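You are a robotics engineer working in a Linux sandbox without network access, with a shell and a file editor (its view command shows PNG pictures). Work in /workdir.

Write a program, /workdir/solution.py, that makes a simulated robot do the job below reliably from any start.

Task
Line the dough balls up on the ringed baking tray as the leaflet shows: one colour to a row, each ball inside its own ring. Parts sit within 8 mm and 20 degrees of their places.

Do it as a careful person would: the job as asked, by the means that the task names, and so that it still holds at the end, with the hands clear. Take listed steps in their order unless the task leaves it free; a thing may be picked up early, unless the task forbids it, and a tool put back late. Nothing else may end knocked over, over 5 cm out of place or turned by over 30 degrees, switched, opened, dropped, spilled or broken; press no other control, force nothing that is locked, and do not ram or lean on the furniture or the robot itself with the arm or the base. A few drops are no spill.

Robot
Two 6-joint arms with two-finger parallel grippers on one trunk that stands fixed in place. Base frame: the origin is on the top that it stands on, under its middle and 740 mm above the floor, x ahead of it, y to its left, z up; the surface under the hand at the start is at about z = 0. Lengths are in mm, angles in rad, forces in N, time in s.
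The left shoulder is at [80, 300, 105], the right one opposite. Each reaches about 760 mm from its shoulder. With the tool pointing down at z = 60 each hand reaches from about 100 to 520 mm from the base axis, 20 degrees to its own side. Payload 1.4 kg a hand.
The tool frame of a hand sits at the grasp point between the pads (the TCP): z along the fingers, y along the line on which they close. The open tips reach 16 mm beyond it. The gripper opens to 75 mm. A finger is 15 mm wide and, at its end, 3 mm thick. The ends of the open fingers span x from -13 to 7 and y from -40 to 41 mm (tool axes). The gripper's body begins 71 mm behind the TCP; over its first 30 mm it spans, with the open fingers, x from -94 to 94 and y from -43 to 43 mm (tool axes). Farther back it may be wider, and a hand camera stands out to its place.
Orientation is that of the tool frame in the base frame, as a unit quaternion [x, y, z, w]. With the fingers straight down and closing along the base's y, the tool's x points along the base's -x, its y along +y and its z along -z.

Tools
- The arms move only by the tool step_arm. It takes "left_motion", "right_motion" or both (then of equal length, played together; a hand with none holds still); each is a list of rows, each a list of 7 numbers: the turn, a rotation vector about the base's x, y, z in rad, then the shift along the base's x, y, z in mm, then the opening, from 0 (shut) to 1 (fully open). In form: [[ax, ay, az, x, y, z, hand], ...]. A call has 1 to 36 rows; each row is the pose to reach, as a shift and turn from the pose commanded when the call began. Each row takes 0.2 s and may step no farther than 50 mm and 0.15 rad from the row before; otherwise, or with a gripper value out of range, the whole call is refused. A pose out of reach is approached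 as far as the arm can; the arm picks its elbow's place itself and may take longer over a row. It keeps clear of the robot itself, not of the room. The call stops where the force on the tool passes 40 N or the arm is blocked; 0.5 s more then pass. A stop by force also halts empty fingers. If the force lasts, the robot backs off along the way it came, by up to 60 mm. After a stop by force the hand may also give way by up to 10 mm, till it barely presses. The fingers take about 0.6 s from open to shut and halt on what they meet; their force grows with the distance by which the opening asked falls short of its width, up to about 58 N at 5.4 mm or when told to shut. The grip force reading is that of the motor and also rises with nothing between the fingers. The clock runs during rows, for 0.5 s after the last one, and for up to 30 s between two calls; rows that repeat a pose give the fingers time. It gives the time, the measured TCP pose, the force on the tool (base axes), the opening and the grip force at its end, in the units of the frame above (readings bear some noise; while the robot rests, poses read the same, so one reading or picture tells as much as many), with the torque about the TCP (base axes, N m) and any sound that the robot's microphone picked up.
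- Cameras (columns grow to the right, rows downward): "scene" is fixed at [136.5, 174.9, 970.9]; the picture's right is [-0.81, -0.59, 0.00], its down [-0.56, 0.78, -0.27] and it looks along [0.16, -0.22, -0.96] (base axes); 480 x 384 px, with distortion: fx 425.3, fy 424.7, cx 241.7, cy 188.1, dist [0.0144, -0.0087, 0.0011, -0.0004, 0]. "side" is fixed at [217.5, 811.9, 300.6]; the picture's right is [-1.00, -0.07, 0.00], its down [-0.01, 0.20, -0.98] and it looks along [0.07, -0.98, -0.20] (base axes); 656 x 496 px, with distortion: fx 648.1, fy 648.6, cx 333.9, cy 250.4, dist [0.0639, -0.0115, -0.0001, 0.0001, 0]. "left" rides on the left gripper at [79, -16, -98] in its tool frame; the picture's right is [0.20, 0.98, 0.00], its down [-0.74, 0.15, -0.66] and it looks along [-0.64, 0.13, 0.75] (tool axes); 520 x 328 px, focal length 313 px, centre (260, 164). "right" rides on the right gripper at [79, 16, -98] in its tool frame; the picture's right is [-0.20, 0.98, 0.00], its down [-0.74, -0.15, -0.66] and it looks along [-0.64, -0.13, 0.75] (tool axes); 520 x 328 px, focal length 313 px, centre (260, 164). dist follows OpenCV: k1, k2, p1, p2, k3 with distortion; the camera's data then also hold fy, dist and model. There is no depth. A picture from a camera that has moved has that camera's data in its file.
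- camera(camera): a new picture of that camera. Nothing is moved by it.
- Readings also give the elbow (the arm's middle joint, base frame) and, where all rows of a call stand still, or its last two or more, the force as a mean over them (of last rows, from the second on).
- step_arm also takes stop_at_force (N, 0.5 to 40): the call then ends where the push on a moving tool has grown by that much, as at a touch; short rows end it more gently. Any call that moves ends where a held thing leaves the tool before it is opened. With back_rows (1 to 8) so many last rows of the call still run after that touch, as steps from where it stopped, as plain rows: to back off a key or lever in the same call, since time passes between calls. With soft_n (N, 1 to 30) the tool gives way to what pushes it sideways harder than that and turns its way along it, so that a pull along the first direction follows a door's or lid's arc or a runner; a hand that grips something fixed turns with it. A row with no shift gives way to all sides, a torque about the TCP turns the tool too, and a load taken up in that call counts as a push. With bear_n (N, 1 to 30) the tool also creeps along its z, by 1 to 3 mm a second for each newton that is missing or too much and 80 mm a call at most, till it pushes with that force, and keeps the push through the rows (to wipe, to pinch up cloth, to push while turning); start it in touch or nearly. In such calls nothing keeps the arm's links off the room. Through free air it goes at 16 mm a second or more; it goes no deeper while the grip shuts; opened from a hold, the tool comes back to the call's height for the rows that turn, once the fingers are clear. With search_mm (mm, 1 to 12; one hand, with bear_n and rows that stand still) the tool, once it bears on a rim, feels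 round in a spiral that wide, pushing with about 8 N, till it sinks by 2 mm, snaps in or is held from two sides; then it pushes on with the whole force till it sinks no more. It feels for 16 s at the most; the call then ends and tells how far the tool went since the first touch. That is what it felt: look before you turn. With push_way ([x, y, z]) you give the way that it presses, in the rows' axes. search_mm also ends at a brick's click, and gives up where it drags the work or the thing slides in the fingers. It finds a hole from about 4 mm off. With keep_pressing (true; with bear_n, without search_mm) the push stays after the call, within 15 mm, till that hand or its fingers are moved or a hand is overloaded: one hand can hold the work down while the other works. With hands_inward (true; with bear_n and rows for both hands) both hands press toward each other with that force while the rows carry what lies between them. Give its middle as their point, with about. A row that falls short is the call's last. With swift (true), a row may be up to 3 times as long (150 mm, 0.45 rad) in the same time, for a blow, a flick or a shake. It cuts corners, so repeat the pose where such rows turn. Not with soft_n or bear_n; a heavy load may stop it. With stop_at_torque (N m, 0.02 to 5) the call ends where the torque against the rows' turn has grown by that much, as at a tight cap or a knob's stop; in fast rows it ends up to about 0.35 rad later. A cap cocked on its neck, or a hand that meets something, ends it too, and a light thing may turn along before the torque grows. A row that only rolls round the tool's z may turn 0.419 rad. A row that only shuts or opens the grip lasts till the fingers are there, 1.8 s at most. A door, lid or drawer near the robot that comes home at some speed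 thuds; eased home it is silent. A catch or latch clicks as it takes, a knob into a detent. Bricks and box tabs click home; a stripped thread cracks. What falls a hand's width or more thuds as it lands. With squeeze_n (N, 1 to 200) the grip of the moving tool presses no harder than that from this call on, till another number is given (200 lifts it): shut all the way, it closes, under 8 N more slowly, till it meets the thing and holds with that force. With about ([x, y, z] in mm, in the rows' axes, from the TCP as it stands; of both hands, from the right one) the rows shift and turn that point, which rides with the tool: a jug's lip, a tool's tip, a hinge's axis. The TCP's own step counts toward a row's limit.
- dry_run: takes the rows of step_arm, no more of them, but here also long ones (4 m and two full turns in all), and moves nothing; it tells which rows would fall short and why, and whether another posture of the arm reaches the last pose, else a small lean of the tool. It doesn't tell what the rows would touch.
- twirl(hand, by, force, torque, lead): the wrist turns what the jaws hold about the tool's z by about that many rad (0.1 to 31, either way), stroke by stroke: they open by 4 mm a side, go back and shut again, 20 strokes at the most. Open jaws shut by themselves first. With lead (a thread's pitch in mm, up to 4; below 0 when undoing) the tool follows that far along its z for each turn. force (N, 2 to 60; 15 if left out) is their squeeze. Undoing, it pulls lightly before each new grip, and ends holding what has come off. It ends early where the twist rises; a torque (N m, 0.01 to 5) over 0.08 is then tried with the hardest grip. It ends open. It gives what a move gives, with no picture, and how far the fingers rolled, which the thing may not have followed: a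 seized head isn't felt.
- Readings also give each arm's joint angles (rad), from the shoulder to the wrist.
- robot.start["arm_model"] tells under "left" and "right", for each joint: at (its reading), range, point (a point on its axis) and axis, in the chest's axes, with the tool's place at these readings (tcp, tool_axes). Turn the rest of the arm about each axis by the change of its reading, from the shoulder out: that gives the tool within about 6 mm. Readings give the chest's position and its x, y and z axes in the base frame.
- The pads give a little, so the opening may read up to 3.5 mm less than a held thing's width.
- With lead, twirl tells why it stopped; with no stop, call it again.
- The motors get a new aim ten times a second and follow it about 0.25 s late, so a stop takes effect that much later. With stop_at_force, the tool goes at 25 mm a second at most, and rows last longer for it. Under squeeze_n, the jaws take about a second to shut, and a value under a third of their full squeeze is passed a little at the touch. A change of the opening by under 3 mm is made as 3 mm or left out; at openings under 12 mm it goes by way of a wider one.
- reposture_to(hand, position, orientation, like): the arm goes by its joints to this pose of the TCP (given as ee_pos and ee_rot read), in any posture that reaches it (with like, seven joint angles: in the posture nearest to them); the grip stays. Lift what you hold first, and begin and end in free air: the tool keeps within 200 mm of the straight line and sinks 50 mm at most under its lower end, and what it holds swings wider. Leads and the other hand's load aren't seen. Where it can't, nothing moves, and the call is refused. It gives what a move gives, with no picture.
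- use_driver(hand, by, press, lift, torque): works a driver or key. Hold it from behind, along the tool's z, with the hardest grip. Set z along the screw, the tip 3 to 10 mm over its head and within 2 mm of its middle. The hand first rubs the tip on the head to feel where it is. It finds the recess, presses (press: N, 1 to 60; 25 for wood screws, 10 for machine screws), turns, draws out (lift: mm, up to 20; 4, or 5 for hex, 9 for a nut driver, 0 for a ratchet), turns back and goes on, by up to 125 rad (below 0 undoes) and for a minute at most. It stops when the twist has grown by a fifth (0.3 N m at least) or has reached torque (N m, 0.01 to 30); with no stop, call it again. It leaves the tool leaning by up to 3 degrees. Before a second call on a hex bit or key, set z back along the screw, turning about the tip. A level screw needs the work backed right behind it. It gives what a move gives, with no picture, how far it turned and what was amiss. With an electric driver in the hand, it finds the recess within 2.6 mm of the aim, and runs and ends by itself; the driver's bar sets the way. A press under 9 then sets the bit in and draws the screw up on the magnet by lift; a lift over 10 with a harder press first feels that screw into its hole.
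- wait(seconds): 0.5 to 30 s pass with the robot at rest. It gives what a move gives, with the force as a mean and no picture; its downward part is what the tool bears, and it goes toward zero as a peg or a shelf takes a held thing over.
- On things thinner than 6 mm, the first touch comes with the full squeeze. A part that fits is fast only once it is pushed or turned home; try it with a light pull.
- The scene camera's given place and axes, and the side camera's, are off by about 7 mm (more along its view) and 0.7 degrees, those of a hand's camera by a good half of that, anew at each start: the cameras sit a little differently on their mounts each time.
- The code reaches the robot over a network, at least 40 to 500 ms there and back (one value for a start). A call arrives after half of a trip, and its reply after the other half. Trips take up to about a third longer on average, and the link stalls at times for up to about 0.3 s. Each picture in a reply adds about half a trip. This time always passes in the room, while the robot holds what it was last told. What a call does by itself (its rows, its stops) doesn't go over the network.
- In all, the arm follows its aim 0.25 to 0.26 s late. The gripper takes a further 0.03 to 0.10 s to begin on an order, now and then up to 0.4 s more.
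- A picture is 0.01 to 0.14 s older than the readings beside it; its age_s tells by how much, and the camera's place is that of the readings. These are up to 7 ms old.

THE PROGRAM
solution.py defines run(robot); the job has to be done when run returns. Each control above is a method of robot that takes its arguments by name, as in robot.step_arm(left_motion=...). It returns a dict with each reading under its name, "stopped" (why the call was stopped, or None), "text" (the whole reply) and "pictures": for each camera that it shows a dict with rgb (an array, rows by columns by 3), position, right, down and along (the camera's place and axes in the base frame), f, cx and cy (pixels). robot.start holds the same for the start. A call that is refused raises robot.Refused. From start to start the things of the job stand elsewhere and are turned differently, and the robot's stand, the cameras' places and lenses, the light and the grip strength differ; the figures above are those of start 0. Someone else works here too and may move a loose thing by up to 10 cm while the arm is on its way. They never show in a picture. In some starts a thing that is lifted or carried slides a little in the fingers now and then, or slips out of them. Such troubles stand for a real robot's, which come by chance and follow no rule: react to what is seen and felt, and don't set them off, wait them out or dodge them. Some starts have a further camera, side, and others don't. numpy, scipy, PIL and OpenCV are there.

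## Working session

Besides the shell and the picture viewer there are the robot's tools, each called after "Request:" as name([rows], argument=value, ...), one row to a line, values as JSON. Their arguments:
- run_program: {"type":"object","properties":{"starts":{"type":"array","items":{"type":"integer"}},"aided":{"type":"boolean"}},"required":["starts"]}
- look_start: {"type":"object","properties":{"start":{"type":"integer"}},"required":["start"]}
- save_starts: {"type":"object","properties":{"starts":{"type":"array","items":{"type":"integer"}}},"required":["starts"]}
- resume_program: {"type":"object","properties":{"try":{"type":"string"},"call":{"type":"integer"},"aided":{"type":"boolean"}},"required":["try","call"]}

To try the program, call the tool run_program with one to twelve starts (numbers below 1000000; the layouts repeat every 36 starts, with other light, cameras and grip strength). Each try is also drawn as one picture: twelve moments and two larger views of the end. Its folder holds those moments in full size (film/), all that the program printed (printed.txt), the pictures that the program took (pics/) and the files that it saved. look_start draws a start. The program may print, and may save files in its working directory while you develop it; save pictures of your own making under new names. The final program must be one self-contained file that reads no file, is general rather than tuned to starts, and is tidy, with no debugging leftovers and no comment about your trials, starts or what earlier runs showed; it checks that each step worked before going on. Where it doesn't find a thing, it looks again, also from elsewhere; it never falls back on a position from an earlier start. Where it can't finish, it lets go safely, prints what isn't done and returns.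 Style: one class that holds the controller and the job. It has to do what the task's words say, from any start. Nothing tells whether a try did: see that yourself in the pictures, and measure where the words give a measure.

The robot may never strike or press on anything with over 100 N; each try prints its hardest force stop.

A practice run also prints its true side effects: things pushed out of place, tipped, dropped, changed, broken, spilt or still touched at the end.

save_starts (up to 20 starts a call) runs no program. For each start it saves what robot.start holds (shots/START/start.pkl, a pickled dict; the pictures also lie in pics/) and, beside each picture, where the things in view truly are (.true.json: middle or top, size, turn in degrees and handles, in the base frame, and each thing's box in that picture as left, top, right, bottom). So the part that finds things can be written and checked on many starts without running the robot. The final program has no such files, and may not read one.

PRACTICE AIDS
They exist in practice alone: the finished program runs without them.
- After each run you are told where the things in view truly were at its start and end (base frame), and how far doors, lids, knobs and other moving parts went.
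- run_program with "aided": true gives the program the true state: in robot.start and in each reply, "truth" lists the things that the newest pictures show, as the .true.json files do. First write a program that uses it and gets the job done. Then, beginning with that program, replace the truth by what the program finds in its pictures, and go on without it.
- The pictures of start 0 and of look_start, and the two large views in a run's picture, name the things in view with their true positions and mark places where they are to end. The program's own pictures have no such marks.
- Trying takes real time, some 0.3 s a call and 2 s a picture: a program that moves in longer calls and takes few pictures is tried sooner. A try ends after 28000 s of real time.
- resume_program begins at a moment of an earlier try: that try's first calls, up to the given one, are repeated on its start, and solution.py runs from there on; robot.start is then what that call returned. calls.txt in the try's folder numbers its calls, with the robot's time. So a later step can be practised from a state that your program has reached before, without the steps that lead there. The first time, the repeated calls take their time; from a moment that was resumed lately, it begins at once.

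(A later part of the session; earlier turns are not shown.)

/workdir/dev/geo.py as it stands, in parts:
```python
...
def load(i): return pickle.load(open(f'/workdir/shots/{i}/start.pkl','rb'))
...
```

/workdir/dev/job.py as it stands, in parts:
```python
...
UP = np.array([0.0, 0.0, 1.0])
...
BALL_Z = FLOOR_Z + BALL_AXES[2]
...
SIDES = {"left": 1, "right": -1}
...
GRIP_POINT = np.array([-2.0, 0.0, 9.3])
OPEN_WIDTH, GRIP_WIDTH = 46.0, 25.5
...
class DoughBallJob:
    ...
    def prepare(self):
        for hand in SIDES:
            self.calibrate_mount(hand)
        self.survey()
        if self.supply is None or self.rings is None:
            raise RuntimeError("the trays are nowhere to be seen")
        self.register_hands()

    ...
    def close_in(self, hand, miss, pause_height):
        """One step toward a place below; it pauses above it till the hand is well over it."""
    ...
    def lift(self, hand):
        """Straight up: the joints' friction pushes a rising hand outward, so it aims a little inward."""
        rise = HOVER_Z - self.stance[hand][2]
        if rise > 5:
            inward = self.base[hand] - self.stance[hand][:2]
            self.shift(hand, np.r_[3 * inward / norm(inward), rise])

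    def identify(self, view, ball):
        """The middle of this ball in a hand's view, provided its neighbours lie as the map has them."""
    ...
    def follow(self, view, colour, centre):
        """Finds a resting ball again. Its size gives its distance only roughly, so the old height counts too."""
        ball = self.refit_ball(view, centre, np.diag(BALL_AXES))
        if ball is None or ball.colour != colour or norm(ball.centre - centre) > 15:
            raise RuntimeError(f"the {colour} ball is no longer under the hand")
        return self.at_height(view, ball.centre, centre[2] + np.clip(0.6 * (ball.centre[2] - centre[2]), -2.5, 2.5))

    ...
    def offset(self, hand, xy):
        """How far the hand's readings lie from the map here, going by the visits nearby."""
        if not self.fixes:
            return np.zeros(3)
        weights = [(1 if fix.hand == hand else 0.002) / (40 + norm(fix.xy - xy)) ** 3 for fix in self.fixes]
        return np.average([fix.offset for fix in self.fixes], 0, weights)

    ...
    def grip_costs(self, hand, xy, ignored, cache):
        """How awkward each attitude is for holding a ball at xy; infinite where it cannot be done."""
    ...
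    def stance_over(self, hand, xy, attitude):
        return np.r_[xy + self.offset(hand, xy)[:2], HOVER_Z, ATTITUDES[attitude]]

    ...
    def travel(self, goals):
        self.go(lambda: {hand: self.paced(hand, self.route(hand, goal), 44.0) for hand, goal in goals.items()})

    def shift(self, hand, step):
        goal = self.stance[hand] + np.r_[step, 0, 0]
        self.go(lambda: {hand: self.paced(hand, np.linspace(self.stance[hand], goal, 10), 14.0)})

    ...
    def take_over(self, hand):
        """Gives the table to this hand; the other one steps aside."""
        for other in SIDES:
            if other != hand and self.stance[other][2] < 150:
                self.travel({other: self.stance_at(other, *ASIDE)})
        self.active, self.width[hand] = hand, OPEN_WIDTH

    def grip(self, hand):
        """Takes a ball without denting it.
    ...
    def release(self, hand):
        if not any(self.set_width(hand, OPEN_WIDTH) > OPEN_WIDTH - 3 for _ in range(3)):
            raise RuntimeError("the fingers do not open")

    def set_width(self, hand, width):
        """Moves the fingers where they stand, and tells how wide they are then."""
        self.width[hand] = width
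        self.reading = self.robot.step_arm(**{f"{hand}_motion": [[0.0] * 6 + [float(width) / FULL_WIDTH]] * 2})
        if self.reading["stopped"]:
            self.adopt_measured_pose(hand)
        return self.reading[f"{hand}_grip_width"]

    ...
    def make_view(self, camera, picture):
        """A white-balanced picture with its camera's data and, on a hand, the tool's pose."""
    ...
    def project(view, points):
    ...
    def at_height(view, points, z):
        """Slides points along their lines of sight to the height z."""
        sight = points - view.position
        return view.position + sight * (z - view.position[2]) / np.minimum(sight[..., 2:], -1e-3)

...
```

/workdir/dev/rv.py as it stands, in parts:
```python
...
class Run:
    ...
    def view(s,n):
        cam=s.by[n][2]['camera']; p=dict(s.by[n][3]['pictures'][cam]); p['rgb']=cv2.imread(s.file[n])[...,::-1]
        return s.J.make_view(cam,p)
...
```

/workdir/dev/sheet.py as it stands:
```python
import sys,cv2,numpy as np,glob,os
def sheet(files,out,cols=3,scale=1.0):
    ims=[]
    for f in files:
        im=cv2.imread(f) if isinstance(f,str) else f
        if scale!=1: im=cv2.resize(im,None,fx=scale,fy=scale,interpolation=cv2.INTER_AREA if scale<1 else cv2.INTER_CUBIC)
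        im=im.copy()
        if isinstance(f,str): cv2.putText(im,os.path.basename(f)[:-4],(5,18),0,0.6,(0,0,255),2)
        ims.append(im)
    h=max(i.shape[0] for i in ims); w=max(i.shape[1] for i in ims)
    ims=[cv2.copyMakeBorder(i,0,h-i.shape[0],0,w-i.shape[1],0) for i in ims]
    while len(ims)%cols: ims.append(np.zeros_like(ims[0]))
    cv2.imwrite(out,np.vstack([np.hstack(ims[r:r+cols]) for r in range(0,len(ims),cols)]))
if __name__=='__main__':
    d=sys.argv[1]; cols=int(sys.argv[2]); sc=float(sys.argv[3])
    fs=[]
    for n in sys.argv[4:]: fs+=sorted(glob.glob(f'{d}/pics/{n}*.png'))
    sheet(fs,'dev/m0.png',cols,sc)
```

View /workdir/dev/m0.png

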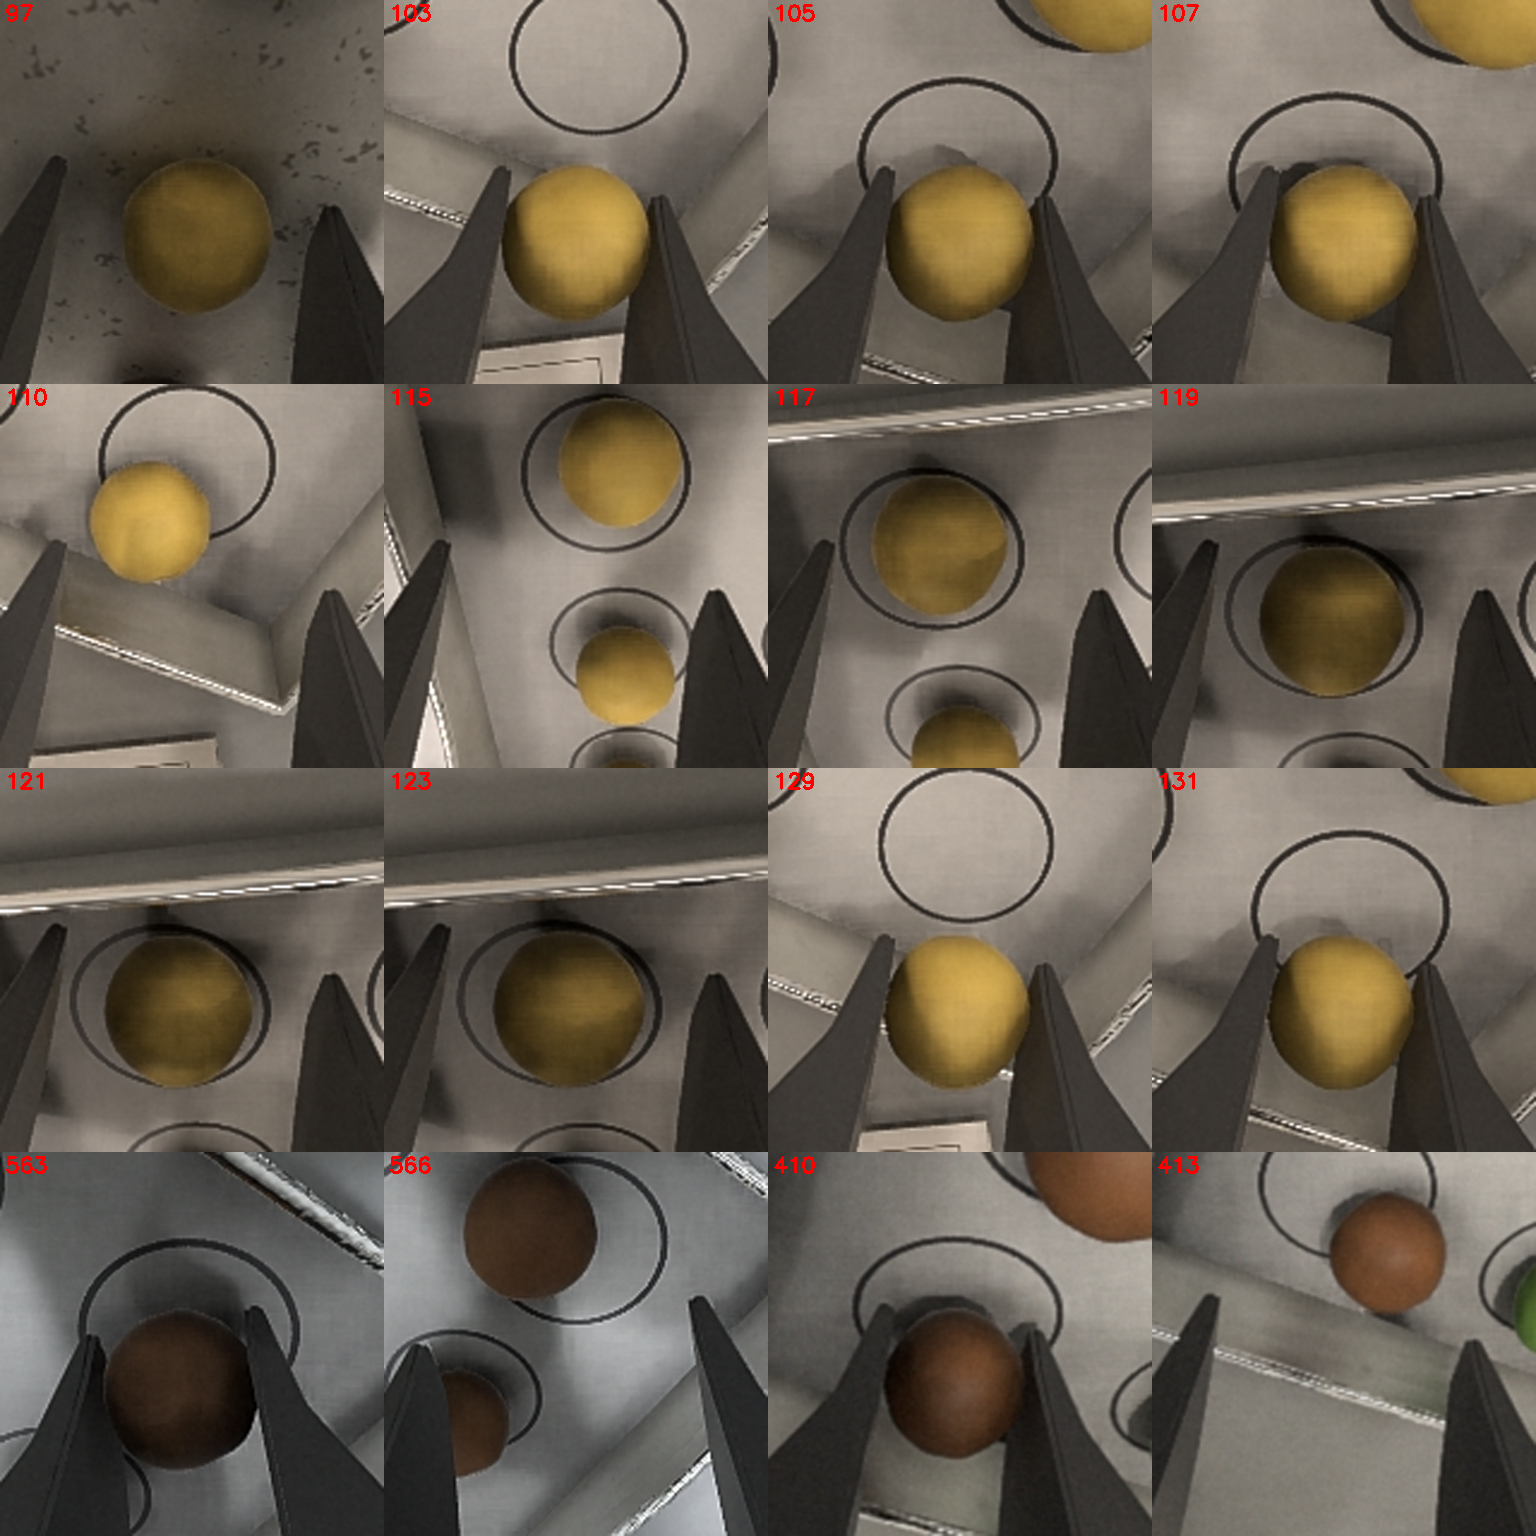

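```bash
cd /workdir; python3 -c "
import json,glob
f=glob.glob('shots/3/pics/*scene*.true.json')[0]; d=json.load(open(f)); print(type(d), str(d)[:900])"; ls dev; ls runs/025_start3; ls runs/025_start3/film | head -20
```

```text
<class 'dict'> {'time_s': 0.0, 'things': [{'name': 'ringed baking tray', 'centre': [313.0, 395.0, 14.0], 'size': [289.0, 219.0, 28.0], 'yaw': 144.0, 'tilt': 0, 'foot_top_z': [0.0, 29.0], 'box': [178, 79, 279, 155]}, {'name': 'chilled dough ball', 'centre': [170.0, -61.0, 16.0], 'size': [27.0, 27.0, 25.0], 'yaw': -1.0, 'tilt': 0, 'foot_top_z': [3.0, 28.0], 'box': [225, 262, 234, 273]}, {'name': 'chilled dough ball', 'centre': [277.0, 17.0, 16.0], 'size': [27.0, 27.0, 25.0], 'yaw': 96.0, 'tilt': 0, 'foot_top_z': [3.0, 28.0], 'box': [253, 225, 262, 234]}, {'name': 'chilled dough ball', 'centre': [237.0, -114.0, 16.0], 'size': [27.0, 27.0, 25.0], 'yaw': 143.0, 'tilt': 0, 'foot_top_z': [3.0, 28.0], 'box': [254, 274, 264, 284]}, {'name': 'chilled dough ball', 'centre': [294.0, -104.0, 16.0], 'size': [27.0, 27.0, 25.0], 'yaw': -125.0, 'tilt': 0, 'foot_top_z': [3.0, 28.0], 'box': [272, 264, 283, 274]}, {'name'
ed.py
ev.py
g1.py
g2.py
geo.py
job.py
job_v1.py
job_v2.py
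job_v3.py
m0.png
m1.png
m2.png
mont.py
mont2.py
p1.py
p2.py
p3.py
plansim.py
q.py
rv.py
s0.png
sheet.py
t1.py
t10.py
t11.py
t2.py
t3.py
t4.py
t5.py
t6.py
t7.py
t8.py
t9.py
tail.py
tail2.py
tr.sh
calls.txt
film
film.png
log.pkl
pics
printed.txt
solution.py
trace.txt
00_0s.png
01_41s.png
02_64s.png
03_98s.png
04_143s.png
05_201s.png
06_255s.png
07_353s.png
08_486s.png
09_640s.png
10_714s.png
11_753s.png
```

Request:
run_program(starts=[11,3], aided=true)

```text
start 11: the program ran to its end; ended at 428 s after 342 calls; force stops 0; side effects: none; picture: runs/026_start11/film.png
truly, at the start (base frame, mm): ringed baking tray middle [355.0, 478.0, 14.0], turned -102.0 degrees; chilled dough ball middle [159.0, 12.0, 16.0], turned 19.0 degrees; chilled dough ball middle [235.0, 121.0, 16.0], turned 115.0 degrees; chilled dough ball middle [241.0, -16.0, 16.0], turned 162.0 degrees; chilled dough ball middle [291.0, 13.0, 16.0], turned -106.0 degrees; chilled dough ball middle [208.0, 38.0, 16.0], turned -60.0 degrees; chilled dough ball middle [376.0, -11.0, 16.0], turned 28.0 degrees; chilled dough ball middle [263.0, 68.0, 16.0], turned -129.0 degrees; chilled dough ball middle [323.0, -39.0, 16.0], turned -79.0 degrees; chilled dough ball middle [177.0, 91.0, 16.0], turned -141.0 degrees; chilled dough ball middle [218.0, -98.0, 16.0], turned -79.0 degrees; chilled dough ball middle [192.0, -45.0, 16.0], turned -57.0 degrees; chilled dough ball middle [273.0, -70.0, 16.0], turned -37.0 degrees; chilled dough ball middle [313.0, 96.0, 16.0], turned 13.0 degrees; chilled dough ball middle [129.0, 64.0, 16.0], turned -153.0 degrees; chilled dough ball middle [282.0, 151.0, 16.0], turned -14.0 degrees
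truly, at the end (base frame, mm): ringed baking tray middle [355.0, 478.0, 14.0], turned -102.0 degrees; chilled dough ball middle [415.0, 466.0, 16.0], turned 112.0 degrees; chilled dough ball middle [424.0, 517.0, 16.0], turned -172.0 degrees; chilled dough ball middle [391.0, 364.0, 16.0], turned -91.0 degrees; chilled dough ball middle [433.0, 570.0, 16.0], turned -115.0 degrees; chilled dough ball middle [402.0, 416.0, 16.0], turned 17.0 degrees; chilled dough ball middle [373.0, 581.0, 16.0], turned 112.0 degrees; chilled dough ball middle [345.0, 428.0, 16.0], turned -58.0 degrees; chilled dough ball middle [333.0, 376.0, 16.0], turned -50.0 degrees; chilled dough ball middle [365.0, 529.0, 16.0], turned -48.0 degrees; chilled dough ball middle [354.0, 477.0, 16.0], turned 109.0 degrees; chilled dough ball middle [306.0, 539.0, 16.0], turned 53.0 degrees; chilled dough ball middle [274.0, 388.0, 16.0], turned -11.0 degrees; chilled dough ball middle [314.0, 593.0, 16.0], turned 98.0 degrees; chilled dough ball middle [284.0, 439.0, 16.0], turned -52.0 degrees; chilled dough ball middle [296.0, 490.0, 16.0], turned 57.0 degrees
Done: each ball lies in a ring of its colour's row.

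start 3: the program ran to its end; ended at 708 s after 433 calls; force stops 0; side effects: none; picture: runs/026_start3/film.png
truly, at the start (base frame, mm): ringed baking tray middle [313.0, 395.0, 14.0], turned 144.0 degrees; chilled dough ball middle [170.0, -61.0, 16.0], turned -1.0 degrees; chilled dough ball middle [277.0, 17.0, 16.0], turned 96.0 degrees; chilled dough ball middle [237.0, -114.0, 16.0], turned 143.0 degrees; chilled dough ball middle [294.0, -104.0, 16.0], turned -125.0 degrees; chilled dough ball middle [224.0, -52.0, 16.0], turned -79.0 degrees; chilled dough ball middle [367.0, -154.0, 16.0], turned 9.0 degrees; chilled dough ball middle [287.0, -42.0, 16.0], turned -148.0 degrees; chilled dough ball middle [307.0, -163.0, 16.0], turned -98.0 degrees; chilled dough ball middle [213.0, 8.0, 16.0], turned -160.0 degrees; chilled dough ball middle [188.0, -184.0, 16.0], turned -98.0 degrees; chilled dough ball middle [181.0, -125.0, 16.0], turned -76.0 degrees; chilled dough ball middle [249.0, -176.0, 16.0], turned -57.0 degrees; chilled dough ball middle [343.0, -32.0, 16.0], turned -6.0 degrees; chilled dough ball middle [158.0, -1.0, 16.0], turned -173.0 degrees; chilled dough ball middle [332.0, 30.0, 16.0], turned -33.0 degrees
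truly, at the end (base frame, mm): ringed baking tray middle [313.0, 395.0, 14.0], turned 144.0 degrees; chilled dough ball middle [348.0, 444.0, 16.0], turned 95.0 degrees; chilled dough ball middle [387.0, 413.0, 16.0], turned 176.0 degrees; chilled dough ball middle [431.0, 383.0, 16.0], turned -68.0 degrees; chilled dough ball middle [265.0, 503.0, 16.0], turned 28.0 degrees; chilled dough ball middle [305.0, 474.0, 16.0], turned 16.0 degrees; chilled dough ball middle [394.0, 335.0, 16.0], turned 124.0 degrees; chilled dough ball middle [314.0, 398.0, 16.0], turned -73.0 degrees; chilled dough ball middle [229.0, 455.0, 16.0], turned 15.0 degrees; chilled dough ball middle [270.0, 425.0, 16.0], turned -72.0 degrees; chilled dough ball middle [353.0, 366.0, 16.0], turned -7.0 degrees; chilled dough ball middle [237.0, 374.0, 16.0], turned 71.0 degrees; chilled dough ball middle [192.0, 407.0, 16.0], turned 37.0 degrees; chilled dough ball middle [361.0, 287.0, 16.0], turned 94.0 degrees; chilled dough ball middle [279.0, 348.0, 16.0], turned -92.0 degrees; chilled dough ball middle [319.0, 317.0, 16.0], turned 16.0 degrees
Done: each ball lies in a ring of its colour's row.
```

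```bash
cd /workdir; cat > dev/tilt.py <<'E'
"""true tilt of the ball nearest the tool through each move of an aided run"""
import sys; sys.path.insert(0,'/workdir/dev')
from rv import *
import os
def moves(R):
    out=[];cur=None;last=None;state='open'
    for n,name,k,r in R.log:
        if name=='step_arm':
            hand=[h for h in SIDES if h+'_motion' in k]
            if len(hand)==1:
                h=hand[0]; w=r[h+'_grip_width']; last=(h,r)
                if state=='open' and w<27: state='held'; cur=dict(h=h,pre=pre,w=w,held=[],n=n,F=r[h+'_grasp_force'])
                elif state=='held' and w>40: state='rel'
        if name=='camera' and k['camera'] in SIDES and last and 'truth' in r:
            T=r['truth']; T=T['things'] if isinstance(T,dict) else T
            B=[t for t in T if 'ball' in t['name']]
            if not B: continue
            p=np.array(last[1][last[0]+'_ee_pos'])
            if state=='held': b=max(B,key=lambda t:t['centre'][2]-.3*norm(np.array(t['centre'])-p)) if not cur['held'] else min(B,key=lambda t:norm(np.array(t['centre'][:2])-cur['held'][-1]['centre'][:2])); cur['held'].append(b)
            elif state=='rel':
                cur['post']=min(B,key=lambda t:norm(np.array(t['centre'])-cur['held'][-1]['centre'])); out.append(cur); state='open'
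            else:
                v=R.view(n) ; u=R.J.project(v,v.tcp+v.turn.apply(GRIP_POINT))
                pre=min(B,key=lambda t:norm(np.reshape(t['box'],(2,2)).mean(0)-u))
    return out
if __name__=='__main__':
  for d in sorted(glob.glob('/workdir/runs/'+sys.argv[1]+'*')):
    R=Run(os.path.basename(d)); print(d)
    for m in moves(R):
        print(m['n'],m['h'][0],'w',m['w'],'pre',m['pre']['tilt'],'held',[b['tilt'] for b in m['held']],'z',m['held'][-1]['centre'][2],m['held'][-1]['foot_top_z'],'post',m['post']['tilt'],(np.array(m['post']['centre'])-m['held'][-1]['centre'])[:2],m['post']['size'])
E
python3 dev/tilt.py 026
```

```text
/workdir/runs/026_start11Traceback (most recent call last):
  File "/workdir/dev/tilt.py", line 29, in <module>
    for m in moves(R):
             ~~~~~^^^
  File "/workdir/dev/tilt.py", line 24, in moves
    pre=min(B,key=lambda t:norm(np.reshape(t['box'],(2,2)).mean(0)-u))
  File "/workdir/dev/tilt.py", line 24, in <lambda>
    pre=min(B,key=lambda t:norm(np.reshape(t['box'],(2,2)).mean(0)-u))
                                           ~^^^^^^^
KeyError: 'box'
```

```bash
cd /workdir; python3 - <<'E'
s=open('dev/tilt.py').read()
s=s.replace("""                v=R.view(n) ; u=R.J.project(v,v.tcp+v.turn.apply(GRIP_POINT))
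                pre=min(B,key=lambda t:norm(np.reshape(t['box'],(2,2)).mean(0)-u))""","""                pre=min(B,key=lambda t:norm(np.array(t['centre'])-p))""")
open('dev/tilt.py','w').write(s)
E
python3 dev/tilt.py 026
```

```text
/workdir/runs/026_start11
30 l w 25.3 pre 0 held [1, 0, 0] z 20.0 [7.0, 33.0] post 0 [0. 1.] [27.0, 27.0, 25.0]
50 l w 25.3 pre 0 held [1, 0, 0, 0] z 21.0 [9.0, 34.0] post 0 [0. 0.] [27.0, 27.0, 25.0]
72 l w 25.6 pre 0 held [2, 2, 2] z 16.0 [3.0, 29.0] post 0 [0. 0.] [27.0, 27.0, 25.0]
92 l w 25.6 pre 0 held [1, 0, 0] z 21.0 [8.0, 34.0] post 0 [0. 0.] [27.0, 27.0, 25.0]
114 l w 25.6 pre 0 held [6, 5, 6, 6] z 19.0 [4.0, 33.0] post 0 [0. 1.] [27.0, 27.0, 25.0]
136 l w 25.9 pre 0 held [1, 0, 0, 1] z 20.0 [7.0, 33.0] post 0 [0. 0.] [27.0, 27.0, 25.0]
158 l w 25.9 pre 0 held [1, 0, 0] z 19.0 [7.0, 32.0] post 0 [0. 0.] [27.0, 27.0, 25.0]
181 l w 25.9 pre 0 held [5, 4, 5] z 19.0 [5.0, 33.0] post 0 [ 0. -1.] [27.0, 27.0, 25.0]
206 l w 25.3 pre 0 held [2, 2, 2] z 18.0 [5.0, 32.0] post 0 [0. 1.] [27.0, 27.0, 25.0]
227 l w 25.3 pre 0 held [1, 0, 0] z 20.0 [7.0, 32.0] post 0 [0. 1.] [27.0, 27.0, 25.0]
247 l w 25.3 pre 0 held [1, 0, 0, 0] z 20.0 [8.0, 33.0] post 0 [0. 0.] [27.0, 27.0, 25.0]
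269 l w 25.6 pre 0 held [1, 1, 1] z 20.0 [7.0, 33.0] post 0 [0. 0.] [27.0, 27.0, 25.0]
289 l w 25.6 pre 0 held [2, 2, 2] z 19.0 [6.0, 32.0] post 0 [0. 0.] [27.0, 27.0, 25.0]
309 l w 25.9 pre 0 held [1, 1, 1] z 17.0 [4.0, 30.0] post 0 [-1.  0.] [27.0, 27.0, 25.0]
329 l w 25.9 pre 0 held [3, 3, 3] z 20.0 [6.0, 33.0] post 0 [0. 0.] [27.0, 27.0, 25.0]
/workdir/runs/026_start3
28 l w 26.2 pre 0 held [1, 0, 1] z 20.0 [7.0, 33.0] post 0 [0. 0.] [27.0, 27.0, 25.0]
48 l w 25.3 pre 0 held [2, 1, 1] z 18.0 [5.0, 32.0] post 0 [1. 1.] [27.0, 27.0, 25.0]
68 l w 25.4 pre 0 held [1, 1, 1] z 20.0 [7.0, 33.0] post 0 [-1. -1.] [27.0, 27.0, 25.0]
89 l w 25.4 pre 0 held [5, 4, 4] z 19.0 [6.0, 33.0] post 0 [ 0. -1.] [27.0, 27.0, 25.0]
111 l w 25.6 pre 0 held [3, 3, 3] z 18.0 [4.0, 32.0] post 0 [1. 0.] [27.0, 27.0, 25.0]
132 l w 25.7 pre 0 held [1, 1, 1] z 19.0 [6.0, 32.0] post 0 [-1. -1.] [27.0, 27.0, 25.0]
154 l w 25.9 pre 0 held [2, 2, 2, 2] z 17.0 [4.0, 30.0] post 0 [-1.  2.] [27.0, 27.0, 25.0]
178 r w 26.2 pre 0 held [1, 1, 1] z 20.0 [8.0, 33.0] post 0 [0. 0.] [27.0, 27.0, 25.0]
198 r w 25.3 pre 0 held [1, 0, 0] z 20.0 [8.0, 33.0] post 0 [0. 0.] [27.0, 27.0, 25.0]
218 r w 25.4 pre 0 held [2, 1, 1] z 16.0 [3.0, 29.0] post 0 [0. 0.] [27.0, 27.0, 25.0]
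242 l w 25.9 pre 0 held [2, 2, 2] z 19.0 [6.0, 32.0] post 0 [0. 1.] [27.0, 27.0, 25.0]
262 l w 26.0 pre 0 held [1, 1, 1] z 20.0 [7.0, 33.0] post 0 [0. 0.] [27.0, 27.0, 25.0]
282 l w 25.1 pre 0 held [2, 2, 2] z 18.0 [5.0, 31.0] post 0 [0. 0.] [27.0, 27.0, 25.0]
304 l w 25.3 pre 0 held [1, 1, 1] z 17.0 [5.0, 30.0] post 0 [0. 0.] [27.0, 27.0, 25.0]
326 l w 25.4 pre 0 held [0, 1, 1] z 18.0 [5.0, 31.0] post 0 [0. 0.] [27.0, 27.0, 25.0]
351 l w 25.4 pre 0 held [5, 5, 5, 5] z 21.0 [6.0, 35.0] post 0 [ 0. -1.] [27.0, 27.0, 25.0]
374 l w 25.7 pre 0 held [4, 4, 4] z 20.0 [7.0, 34.0] post 0 [0. 1.] [27.0, 27.0, 25.0]
395 r w 25.6 pre 0 held [0, 0, 0] z 18.0 [5.0, 31.0] post 0 [0. 0.] [27.0, 27.0, 25.0]
420 l w 25.8 pre 0 held [4, 3, 3] z 18.0 [5.0, 32.0] post 0 [0. 1.] [27.0, 27.0, 25.0]
```

```bash
cd /workdir; cat > dev/q.py <<'E'
import glob,re,os,pickle,numpy as np
from numpy.linalg import norm
np.set_printoptions(suppress=True,precision=1,linewidth=220)
rows=[];names=[]
for d in sorted(glob.glob('runs/02[2-5]_*')):
    if d in('runs/023_start3','runs/024_start25'): continue
    _,log=pickle.load(open(d+'/log.pkl','rb')); by={l[0]:l for l in log}
    for blk in open(d+'/trace.txt').read().split(' MOVE ')[1:]:
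        h=blk.split()[0]
        m=re.search(r'width (\d+) 46.0',blk)
        held=re.findall(r'held (\[.*?\]) -> (\[.*?\])',blk[:m.start()] if m else '')
        if not m or not held or 'TROUBLE' in blk[:m.start()]: continue
        n=int(m[1]); a,b=by[n-1][3],by[n+1][3]
        if by[n-1][1]!='step_arm': continue
        after=blk[m.end():]
        raw=re.search(r'ball raw-prior (\[.*?\])',after.split('END')[0])
        dev=norm(eval(raw[1])[:2]) if raw else 20
        ring=re.findall(r'ring (\[.*?\]) ypr',blk[:m.start()])
        misses=[eval(x) for x in re.findall(r'miss \d+ (\[.*?\])',blk[blk.index('held'):m.start()])]
        att=[eval(x) for x in re.findall(r'r [\d.]+ (\[.*?\])',blk.split('\n')[0])]
        ws=re.findall(r'width \d+ ([\d.]+) ([\d.]+) N ([\d.]+)',blk[:m.start()-8])
        it=eval(held[-1][1]); it0=eval(held[0][0])
        z=a[h+'_ee_pos'][2]
        gap=z-it[2]-12.5-eval(ring[-1])[2] if ring else np.nan
        mv=np.array(b[h+'_ee_pos'])-a[h+'_ee_pos']
        rows.append([dev,it[0],it[2],it[2]-it0[2],gap,*mv,norm(misses[-1][:2]),misses[-1][2],len(misses),att[0][1],att[1][1],float(ws[-1][0]),a[h+'_grip_width'],a[h+'_grasp_force'],b['t']-a['t']]); names.append(d[5:]+' %d'%n)
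A=np.array(rows); print(len(A))
print(' '*20,'dev  x  depth slid gap  mvx mvy mvz  lastxy lastz nmiss roll0 roll1 ask w N dt')
for i in np.argsort(-A[:,0])[:9]: print('%-18s'%names[i],A[i])
for p in (5,25,50,75,95): print('%-18s'%p,np.nanpercentile(A,p,axis=0))
E
python3 dev/q.py
```

```text
400
                     dev  x  depth slid gap  mvx mvy mvz  lastxy lastz nmiss roll0 roll1 ask w N dt
025_start25 563    [ 20.   -3.6   8.7  -0.6   3.4  -0.5  -0.7  -2.5   0.2  -4.8   3.  -33.  -88.   26.3  25.5   0.8   1.4]
025_start18 410    [ 20.   -3.7   8.    0.    1.6   0.    0.   -1.4   1.5 -16.6   2.    0.    0.   26.1  25.5   0.4   1.4]
023_start11 37     [ 11.3  -2.4   8.8  -1.3   1.8  -0.4  -0.2  -1.5   4.4 -12.6   2.    0.    0.   26.   25.3   1.3   1.3]
023_start11 189    [  9.7  -2.8   7.4  -1.2   2.9   0.   -0.4  -0.7   2.6 -14.8   2.    0.    0.   26.3  25.9   0.5   1.3]
025_start3 107     [  9.5  -0.5   6.5  -2.4   5.3  -0.2  -0.6   0.    4.  -13.7   2.  105.   33.   26.2  25.4   0.1   2.5]
023_start7 261     [  7.6  -0.4   7.3  -0.3   2.4  -0.2   0.4  -0.4   0.9 -12.5   2.    0.    0.   25.9  25.    1.    1.4]
023_start7 309     [  7.2  -0.5   9.    0.3   1.2  -0.7  -0.4  -1.7   2.1 -14.9   2.  -15.  -15.   26.3  25.4   0.3   1.4]
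025_start3 305     [  7.   -2.    8.8  -1.    1.   -0.1  -0.4  -0.5   3.8 -13.2   2.   33.   33.   25.8  25.1   0.3   2.1]
025_start25 608    [  6.7  -2.1   8.   -2.9   3.8  -0.4  -0.6  -0.7   2.6 -11.6   2.   15.   50.   26.3  25.7   0.4   1.5]
5                  [   0.7   -3.4    5.9   -3.2    0.3   -0.6   -0.8   -1.7    0.4  -15.5    2.  -105.   -88.    25.9   25.2    0.1    1.3]
25                 [  1.5  -2.4   7.3  -1.9   1.2  -0.3  -0.4  -0.9   1.2 -14.2   2.  -15.  -15.   26.   25.3   0.3   1.4]
50                 [  2.2  -1.8   8.   -1.2   2.   -0.1  -0.1  -0.5   1.8 -13.5   2.    0.    0.   26.3  25.6   0.6   1.4]
75                 [  3.2  -0.9   8.7  -0.7   2.9   0.1   0.2  -0.2   2.6 -12.8   2.   15.   15.   26.3  25.8   0.9   1.7]
95                 [  5.5   0.    9.8   0.3   4.4   0.7   0.9   0.    3.9  -3.5   3.  105.   88.   26.3  26.    1.2   2.2]
```

```bash
cd /workdir; cat > dev/t12.py <<'E'


import pickle, time
class T(DoughBallJob):
    N = 330
    def look(s, camera):
        r = s.robot.camera(camera=camera); T_ = r.get("truth", []); s.truth = T_["things"] if isinstance(T_, dict) else T_
        return s.make_view(camera, r["pictures"][camera])
    def true_ball(s, p):
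        return min((t for t in s.truth if "ball" in t["name"]), key=lambda t: norm(np.array(t["centre"]) - p))
    def run(s):
        s.prepare(); s.rng = np.random.default_rng(int(abs(s.balls[0].xy[0]) * 1000)); s.out = []; s.f = open("trace.txt", "w", buffering=1)
        todo = sorted(((s.grip_costs(h, b.xy, [b], {}), h, b) for h in SIDES for b in s.balls), key=lambda t: t[0].min())
        used = []
        for c, hand, ball in todo:
            if any(ball is u for u in used) or len(s.out) >= s.N: continue
            used.append(ball); s.take_over(hand)
            try: s.cycles(hand, ball, int(c.argmin()))
            except RuntimeError as e: print("trouble", e, file=s.f)
            s.release(hand); s.lift(hand)
        pickle.dump(s.out, open("out.pkl", "wb"))
    def cycles(s, hand, ball, att):
        s.travel({hand: s.stance_over(hand, ball.xy, att)})
        view = s.look(hand); centre = s.identify(view, ball); rng = s.rng
        height = BALL_Z + s.offset(hand, ball.xy)[2]; home = None
        for _ in range(70):
            if len(s.out) >= s.N: return
            for _ in range(8):
                centre = s.at_height(view, centre, np.clip(centre[2], height - 9, height + 9))
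                miss = centre - view.tcp - view.turn.apply(GRIP_POINT)
                if (abs(view.turn.inv().apply(miss)) < (3, 3.5, 3.0)).all(): break
                s.close_in(hand, miss, pause_height=20.0); view = s.look(hand); centre = s.follow(view, ball.colour, centre)
            pre = s.true_ball(centre); it = view.turn.inv().apply(centre - view.tcp)
            home = centre.copy() if home is None else home
            s.grip(hand); p0 = np.array(s.reading[hand + "_ee_pos"]); w = s.reading[hand + "_grip_width"]
            gap, style = rng.uniform(0, 8), int(rng.integers(3))
            s.shift(hand, 14 * UP)
            s.shift(hand, np.r_[np.clip((home - centre)[:2], -3, 3), p0[2] + gap - 1.5 - s.stance[hand][2]])
            p1 = np.array(s.reading[hand + "_ee_pos"])
            if style == 1: s.set_width(hand, 29.5)
            if style == 2:
                s.width[hand] = OPEN_WIDTH
                s.reading = s.robot.step_arm(**{hand + "_motion": [[0.0] * 6 + [x / 75] for x in (29.5, 29.5, 29.5, 46, 46)]})
            else: s.release(hand)
            p2 = np.array(s.reading[hand + "_ee_pos"])
            view = s.look(hand); post = s.true_ball(np.array(pre["centre"]))
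            d = (np.array(post["centre"]) - pre["centre"] - (p1 - p0))[:2]
            s.out.append(dict(hand=hand, style=style, gap=p1[2] - p0[2], sink=p2[2] - p1[2], it=it, w=w, tilt=post["tilt"], d=d, dtool=view.turn.inv().apply(np.r_[d, 0])))
            print(len(s.out), {k: np.round(v, 1).tolist() if k != "hand" else v for k, v in s.out[-1].items()}, file=s.f)
            if post["tilt"] > 10: return
            centre = s.follow(view, ball.colour, centre + np.r_[(p1 - p0)[:2], 0])
def run(robot):
    T(robot).run()
E
cat dev/job.py dev/t12.py > solution.py; python3 -c "import solution"
```

```text
(no output)
```

Request:
run_program(starts=[11,18,25,3], aided=true)

```text
start 11: the program ran to its end; ended at 2734 s after 2593 calls; force stops 0; side effects: none; picture: runs/027_start11/film.png
truly, at the start (base frame, mm): ringed baking tray middle [355.0, 478.0, 14.0], turned -102.0 degrees; chilled dough ball middle [159.0, 12.0, 16.0], turned 19.0 degrees; chilled dough ball middle [235.0, 121.0, 16.0], turned 115.0 degrees; chilled dough ball middle [241.0, -16.0, 16.0], turned 162.0 degrees; chilled dough ball middle [291.0, 13.0, 16.0], turned -106.0 degrees; chilled dough ball middle [208.0, 38.0, 16.0], turned -60.0 degrees; chilled dough ball middle [376.0, -11.0, 16.0], turned 28.0 degrees; chilled dough ball middle [263.0, 68.0, 16.0], turned -129.0 degrees; chilled dough ball middle [323.0, -39.0, 16.0], turned -79.0 degrees; chilled dough ball middle [177.0, 91.0, 16.0], turned -141.0 degrees; chilled dough ball middle [218.0, -98.0, 16.0], turned -79.0 degrees; chilled dough ball middle [192.0, -45.0, 16.0], turned -57.0 degrees; chilled dough ball middle [273.0, -70.0, 16.0], turned -37.0 degrees; chilled dough ball middle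 [313.0, 96.0, 16.0], turned 13.0 degrees; chilled dough ball middle [129.0, 64.0, 16.0], turned -153.0 degrees; chilled dough ball middle [282.0, 151.0, 16.0], turned -14.0 degrees
truly, at the end (base frame, mm): ringed baking tray middle [355.0, 478.0, 14.0], turned -102.0 degrees; chilled dough ball middle [168.0, 17.0, 17.0], turned 16.0 degrees; chilled dough ball middle [234.0, 120.0, 16.0], turned 109.0 degrees; chilled dough ball middle [241.0, -16.0, 16.0], turned 162.0 degrees; chilled dough ball middle [303.0, 8.0, 16.0], turned -107.0 degrees; chilled dough ball middle [214.0, -8.0, 15.0], turned 63.0 degrees; chilled dough ball middle [376.0, -11.0, 16.0], turned 28.0 degrees; chilled dough ball middle [295.0, 42.0, 15.0], turned -140.0 degrees; chilled dough ball middle [323.0, -39.0, 16.0], turned -79.0 degrees; chilled dough ball middle [176.0, 91.0, 16.0], turned -132.0 degrees; chilled dough ball middle [218.0, -98.0, 16.0], turned -79.0 degrees; chilled dough ball middle [192.0, -45.0, 16.0], turned -57.0 degrees; chilled dough ball middle [273.0, -70.0, 16.0], turned -37.0 degrees; chilled dough ball middle [314.0, 78.0, 16.0], turned -1.0 degrees; chilled dough ball middle [121.0, 50.0, 16.0], turned -158.0 degrees; chilled dough ball middle [282.0, 151.0, 16.0], turned -15.0 degrees

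start 18: the program ran to its end; ended at 2817 s after 2586 calls; force stops 0; side effects: none; picture: runs/027_start18/film.png
truly, at the start (base frame, mm): ringed baking tray middle [326.0, 247.0, 14.0], turned -44.0 degrees; chilled dough ball middle [230.0, -76.0, 16.0], turned -14.0 degrees; chilled dough ball middle [352.0, -24.0, 16.0], turned 83.0 degrees; chilled dough ball middle [284.0, -143.0, 16.0], turned 130.0 degrees; chilled dough ball middle [342.0, -145.0, 16.0], turned -138.0 degrees; chilled dough ball middle [285.0, -80.0, 16.0], turned -92.0 degrees; chilled dough ball middle [401.0, -211.0, 16.0], turned -4.0 degrees; chilled dough ball middle [348.0, -84.0, 16.0], turned -161.0 degrees; chilled dough ball middle [340.0, -206.0, 16.0], turned -111.0 degrees; chilled dough ball middle [287.0, -18.0, 16.0], turned -173.0 degrees; chilled dough ball middle [220.0, -200.0, 16.0], turned -111.0 degrees; chilled dough ball middle [227.0, -141.0, 16.0], turned -89.0 degrees; chilled dough ball middle [282.0, -206.0, 16.0], turned -69.0 degrees; chilled dough ball middle [405.0, -87.0, 16.0], turned -19.0 degrees; chilled dough ball middle [232.0, -15.0, 16.0], turned 174.0 degrees; chilled dough ball middle [408.0, -24.0, 16.0], turned -46.0 degrees
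truly, at the end (base frame, mm): ringed baking tray middle [326.0, 247.0, 14.0], turned -44.0 degrees; chilled dough ball middle [231.0, -76.0, 16.0], turned -14.0 degrees; chilled dough ball middle [349.0, -21.0, 16.0], turned 83.0 degrees; chilled dough ball middle [299.0, -115.0, 15.0], turned 142.0 degrees; chilled dough ball middle [339.0, -141.0, 16.0], turned -149.0 degrees; chilled dough ball middle [288.0, -92.0, 16.0], turned -120.0 degrees; chilled dough ball middle [398.0, -208.0, 16.0], turned -4.0 degrees; chilled dough ball middle [349.0, -94.0, 16.0], turned -162.0 degrees; chilled dough ball middle [338.0, -203.0, 16.0], turned -110.0 degrees; chilled dough ball middle [285.0, -15.0, 16.0], turned -174.0 degrees; chilled dough ball middle [218.0, -197.0, 16.0], turned -111.0 degrees; chilled dough ball middle [224.0, -138.0, 16.0], turned -90.0 degrees; chilled dough ball middle [292.0, -199.0, 16.0], turned -77.0 degrees; chilled dough ball middle [403.0, -84.0, 16.0], turned -19.0 degrees; chilled dough ball middle [239.0, 11.0, 16.0], turned 164.0 degrees; chilled dough ball middle [406.0, -21.0, 16.0], turned -46.0 degrees

start 25: the program ran to its end; ended at 2865 s after 2620 calls; force stops 0; side effects: none; picture: runs/027_start25/film.png
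truly, at the start (base frame, mm): ringed baking tray middle [301.0, 195.0, 14.0], turned -75.0 degrees; chilled dough ball middle [195.0, -216.0, 16.0], turned -4.0 degrees; chilled dough ball middle [307.0, -145.0, 16.0], turned 93.0 degrees; chilled dough ball middle [259.0, -273.0, 16.0], turned 139.0 degrees; chilled dough ball middle [317.0, -266.0, 16.0], turned -128.0 degrees; chilled dough ball middle [250.0, -211.0, 16.0], turned -83.0 degrees; chilled dough ball middle [387.0, -321.0, 16.0], turned 6.0 degrees; chilled dough ball middle [313.0, -205.0, 16.0], turned -151.0 degrees; chilled dough ball middle [326.0, -327.0, 16.0], turned -101.0 degrees; chilled dough ball middle [243.0, -150.0, 16.0], turned -164.0 degrees; chilled dough ball middle [206.0, -340.0, 16.0], turned -102.0 degrees; chilled dough ball middle [203.0, -281.0, 16.0], turned -80.0 degrees; chilled dough ball middle [268.0, -336.0, 16.0], turned -60.0 degrees; chilled dough ball middle [370.0, -198.0, 16.0], turned -10.0 degrees; chilled dough ball middle [188.0, -156.0, 16.0], turned -176.0 degrees; chilled dough ball middle [363.0, -135.0, 16.0], turned -36.0 degrees
truly, at the end (base frame, mm): ringed baking tray middle [301.0, 195.0, 14.0], turned -75.0 degrees; chilled dough ball middle [195.0, -216.0, 16.0], turned -4.0 degrees; chilled dough ball middle [305.0, -133.0, 17.0], turned 95.0 degrees; chilled dough ball middle [250.0, -280.0, 16.0], turned 138.0 degrees; chilled dough ball middle [309.0, -253.0, 16.0], turned -143.0 degrees; chilled dough ball middle [275.0, -197.0, 15.0], turned -62.0 degrees; chilled dough ball middle [385.0, -308.0, 16.0], turned 6.0 degrees; chilled dough ball middle [313.0, -205.0, 16.0], turned -151.0 degrees; chilled dough ball middle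 [327.0, -326.0, 16.0], turned -96.0 degrees; chilled dough ball middle [243.0, -150.0, 16.0], turned -164.0 degrees; chilled dough ball middle [206.0, -340.0, 16.0], turned -102.0 degrees; chilled dough ball middle [203.0, -281.0, 16.0], turned -80.0 degrees; chilled dough ball middle [268.0, -336.0, 16.0], turned -60.0 degrees; chilled dough ball middle [370.0, -198.0, 16.0], turned -10.0 degrees; chilled dough ball middle [188.0, -156.0, 16.0], turned -176.0 degrees; chilled dough ball middle [363.0, -135.0, 16.0], turned -35.0 degrees

start 3: the program ran to its end; ended at 3583 s after 2529 calls; force stops 0; side effects: none; picture: runs/027_start3/film.png
truly, at the start (base frame, mm): ringed baking tray middle [313.0, 395.0, 14.0], turned 144.0 degrees; chilled dough ball middle [170.0, -61.0, 16.0], turned -1.0 degrees; chilled dough ball middle [277.0, 17.0, 16.0], turned 96.0 degrees; chilled dough ball middle [237.0, -114.0, 16.0], turned 143.0 degrees; chilled dough ball middle [294.0, -104.0, 16.0], turned -125.0 degrees; chilled dough ball middle [224.0, -52.0, 16.0], turned -79.0 degrees; chilled dough ball middle [367.0, -154.0, 16.0], turned 9.0 degrees; chilled dough ball middle [287.0, -42.0, 16.0], turned -148.0 degrees; chilled dough ball middle [307.0, -163.0, 16.0], turned -98.0 degrees; chilled dough ball middle [213.0, 8.0, 16.0], turned -160.0 degrees; chilled dough ball middle [188.0, -184.0, 16.0], turned -98.0 degrees; chilled dough ball middle [181.0, -125.0, 16.0], turned -76.0 degrees; chilled dough ball middle [249.0, -176.0, 16.0], turned -57.0 degrees; chilled dough ball middle [343.0, -32.0, 16.0], turned -6.0 degrees; chilled dough ball middle [158.0, -1.0, 16.0], turned -173.0 degrees; chilled dough ball middle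 [332.0, 30.0, 16.0], turned -33.0 degrees
truly, at the end (base frame, mm): ringed baking tray middle [313.0, 395.0, 14.0], turned 144.0 degrees; chilled dough ball middle [169.0, -58.0, 16.0], turned 8.0 degrees; chilled dough ball middle [303.0, 10.0, 15.0], turned 57.0 degrees; chilled dough ball middle [230.0, -124.0, 16.0], turned 141.0 degrees; chilled dough ball middle [288.0, -101.0, 16.0], turned -128.0 degrees; chilled dough ball middle [233.0, -49.0, 16.0], turned -85.0 degrees; chilled dough ball middle [364.0, -151.0, 16.0], turned 9.0 degrees; chilled dough ball middle [284.0, -39.0, 16.0], turned -148.0 degrees; chilled dough ball middle [303.0, -160.0, 16.0], turned -98.0 degrees; chilled dough ball middle [211.0, 12.0, 16.0], turned -153.0 degrees; chilled dough ball middle [185.0, -180.0, 16.0], turned -98.0 degrees; chilled dough ball middle [178.0, -122.0, 16.0], turned -76.0 degrees; chilled dough ball middle [246.0, -172.0, 16.0], turned -57.0 degrees; chilled dough ball middle [340.0, -29.0, 16.0], turned -7.0 degrees; chilled dough ball middle [154.0, 5.0, 16.0], turned -176.0 degrees; chilled dough ball middle [329.0, 33.0, 16.0], turned -33.0 degrees
```

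```bash
cd /workdir; cat dev/job.py dev/tail.py > solution.py; cat > dev/an.py <<'E'
import glob,pickle,sys,numpy as np
np.set_printoptions(suppress=True,precision=1,linewidth=200)
O=[]
for d in sorted(glob.glob('runs/'+sys.argv[1]+'*')):
    o=pickle.load(open(d+'/out.pkl','rb')); O+=o
    for i,x in enumerate(o):
        if x['tilt']>10: print(d[9:],i,x['hand'][0],'style',x['style'],'gap %.1f sink %.1f'%(x['gap'],x['sink']),x['it'],'w',x['w'],'tilt',x['tilt'],x['dtool'][:2])
    print(d,len(o),[l.strip() for l in open(d+'/trace.txt') if 'trouble' in l])
g=np.array([x['gap'] for x in O]); st=np.array([x['style'] for x in O]); r=np.array([x['tilt']>10 for x in O]); dd=np.array([np.linalg.norm(x['d']) for x in O])
for s in sorted(set(st)):
    print('style',s,' '.join('[%d,%d): %d/%d d>3.5:%d'%(a,a+2,r[m].sum(),m.sum(),(dd[m]>3.5).sum()) for a in range(-4,10,2) for m in [(st==s)&(g>=a)&(g<a+2)] if m.any()))
E
python3 dev/an.py 027
```

```text
start11 7 l style 0 gap 8.0 sink -0.7 [-0.1  0.5 10.6] w 25.9 tilt 151 [-44.  -18.3]
start11 21 l style 0 gap 6.8 sink -0.4 [-2.9  1.   8.5] w 25.9 tilt 40 [ 1.4 12.2]
start11 127 l style 1 gap 5.1 sink -0.2 [-1.8  0.2 12.2] w 25.9 tilt 52 [-12.9   6.1]
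start11 257 l style 1 gap 6.9 sink -0.8 [-3.9  0.6  8.8] w 25.3 tilt 153 [-40.2   2.9]
start11 281 l style 0 gap 5.2 sink -1.1 [-3.   0.7 10.2] w 25.6 tilt 64 [-11.1 -11.5]
start11 317 l style 0 gap 6.7 sink -0.1 [-2.8  0.6 10.6] w 25.6 tilt 71 [-11.6 -12.7]
runs/027_start11 330 ['trouble another ball has come near the yellow one', 'trouble another ball has come near the brown one']
start18 2 r style 0 gap 3.6 sink -0.5 [-3.5  0.2 11. ] w 25.5 tilt 50 [ 7.9 -8.5]
start18 39 r style 0 gap 7.7 sink -1.4 [-2.8 -1.  10.1] w 25.8 tilt 130 [-28.3  10.9]
start18 268 r style 0 gap 4.3 sink -1.0 [-3.4  1.4  7.2] w 25.2 tilt 48 [  3.3 -11.3]
start18 279 r style 2 gap 5.9 sink -0.9 [-4.6 -0.6 10.6] w 25.5 tilt 52 [-12.4  -3. ]
start18 285 l style 0 gap 6.9 sink -0.6 [-2.2  0.3 10.1] w 25.8 tilt 122 [23.1 24. ]
runs/027_start18 330 []
start25 54 r style 0 gap 5.8 sink -0.5 [-2.8 -0.1  8.5] w 25.7 tilt 52 [ 8.3 10.7]
start25 212 r style 2 gap 6.8 sink -1.3 [-1.9 -0.4 10.3] w 25.8 tilt 108 [-26.4   2.2]
start25 220 r style 0 gap 3.5 sink -1.4 [-3.6 -0.5  8.3] w 25.5 tilt 46 [ 3.  10.3]
start25 284 r style 0 gap 5.0 sink -0.6 [-1.1 -0.7  9.5] w 26.0 tilt 52 [ 7.1 -9.8]
start25 313 r style 0 gap 5.9 sink -1.0 [-4.   0.1  8.4] w 25.2 tilt 41 [ 1.2 10.3]
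runs/027_start25 330 ['trouble another ball has come near the green one']
start3 50 l style 0 gap 4.2 sink 0.3 [-4.3  0.   6.4] w 25.4 tilt 52 [-6.3 10.6]
start3 143 l style 0 gap 6.3 sink -0.4 [-2.8  0.3 10.8] w 25.7 tilt 130 [-25.7  16.8]
start3 287 r style 0 gap 5.0 sink -0.7 [-1.8 -0.2 10.8] w 25.4 tilt 52 [12.3 -1.7]
runs/027_start3 330 ['trouble another ball has come near the brown one']
style 0 [-2,0): 0/9 d>3.5:1 [0,2): 0/101 d>3.5:0 [2,4): 2/106 d>3.5:2 [4,6): 7/115 d>3.5:7 [6,8): 5/79 d>3.5:5 [8,10): 1/11 d>3.5:1
style 1 [-2,0): 0/24 d>3.5:1 [0,2): 0/116 d>3.5:0 [2,4): 0/112 d>3.5:0 [4,6): 1/116 d>3.5:2 [6,8): 1/77 d>3.5:2 [8,10): 0/8 d>3.5:0
style 2 [-2,0): 0/24 d>3.5:0 [0,2): 0/108 d>3.5:0 [2,4): 0/99 d>3.5:0 [4,6): 1/115 d>3.5:1 [6,8): 1/92 d>3.5:1 [8,10): 0/8 d>3.5:0
```

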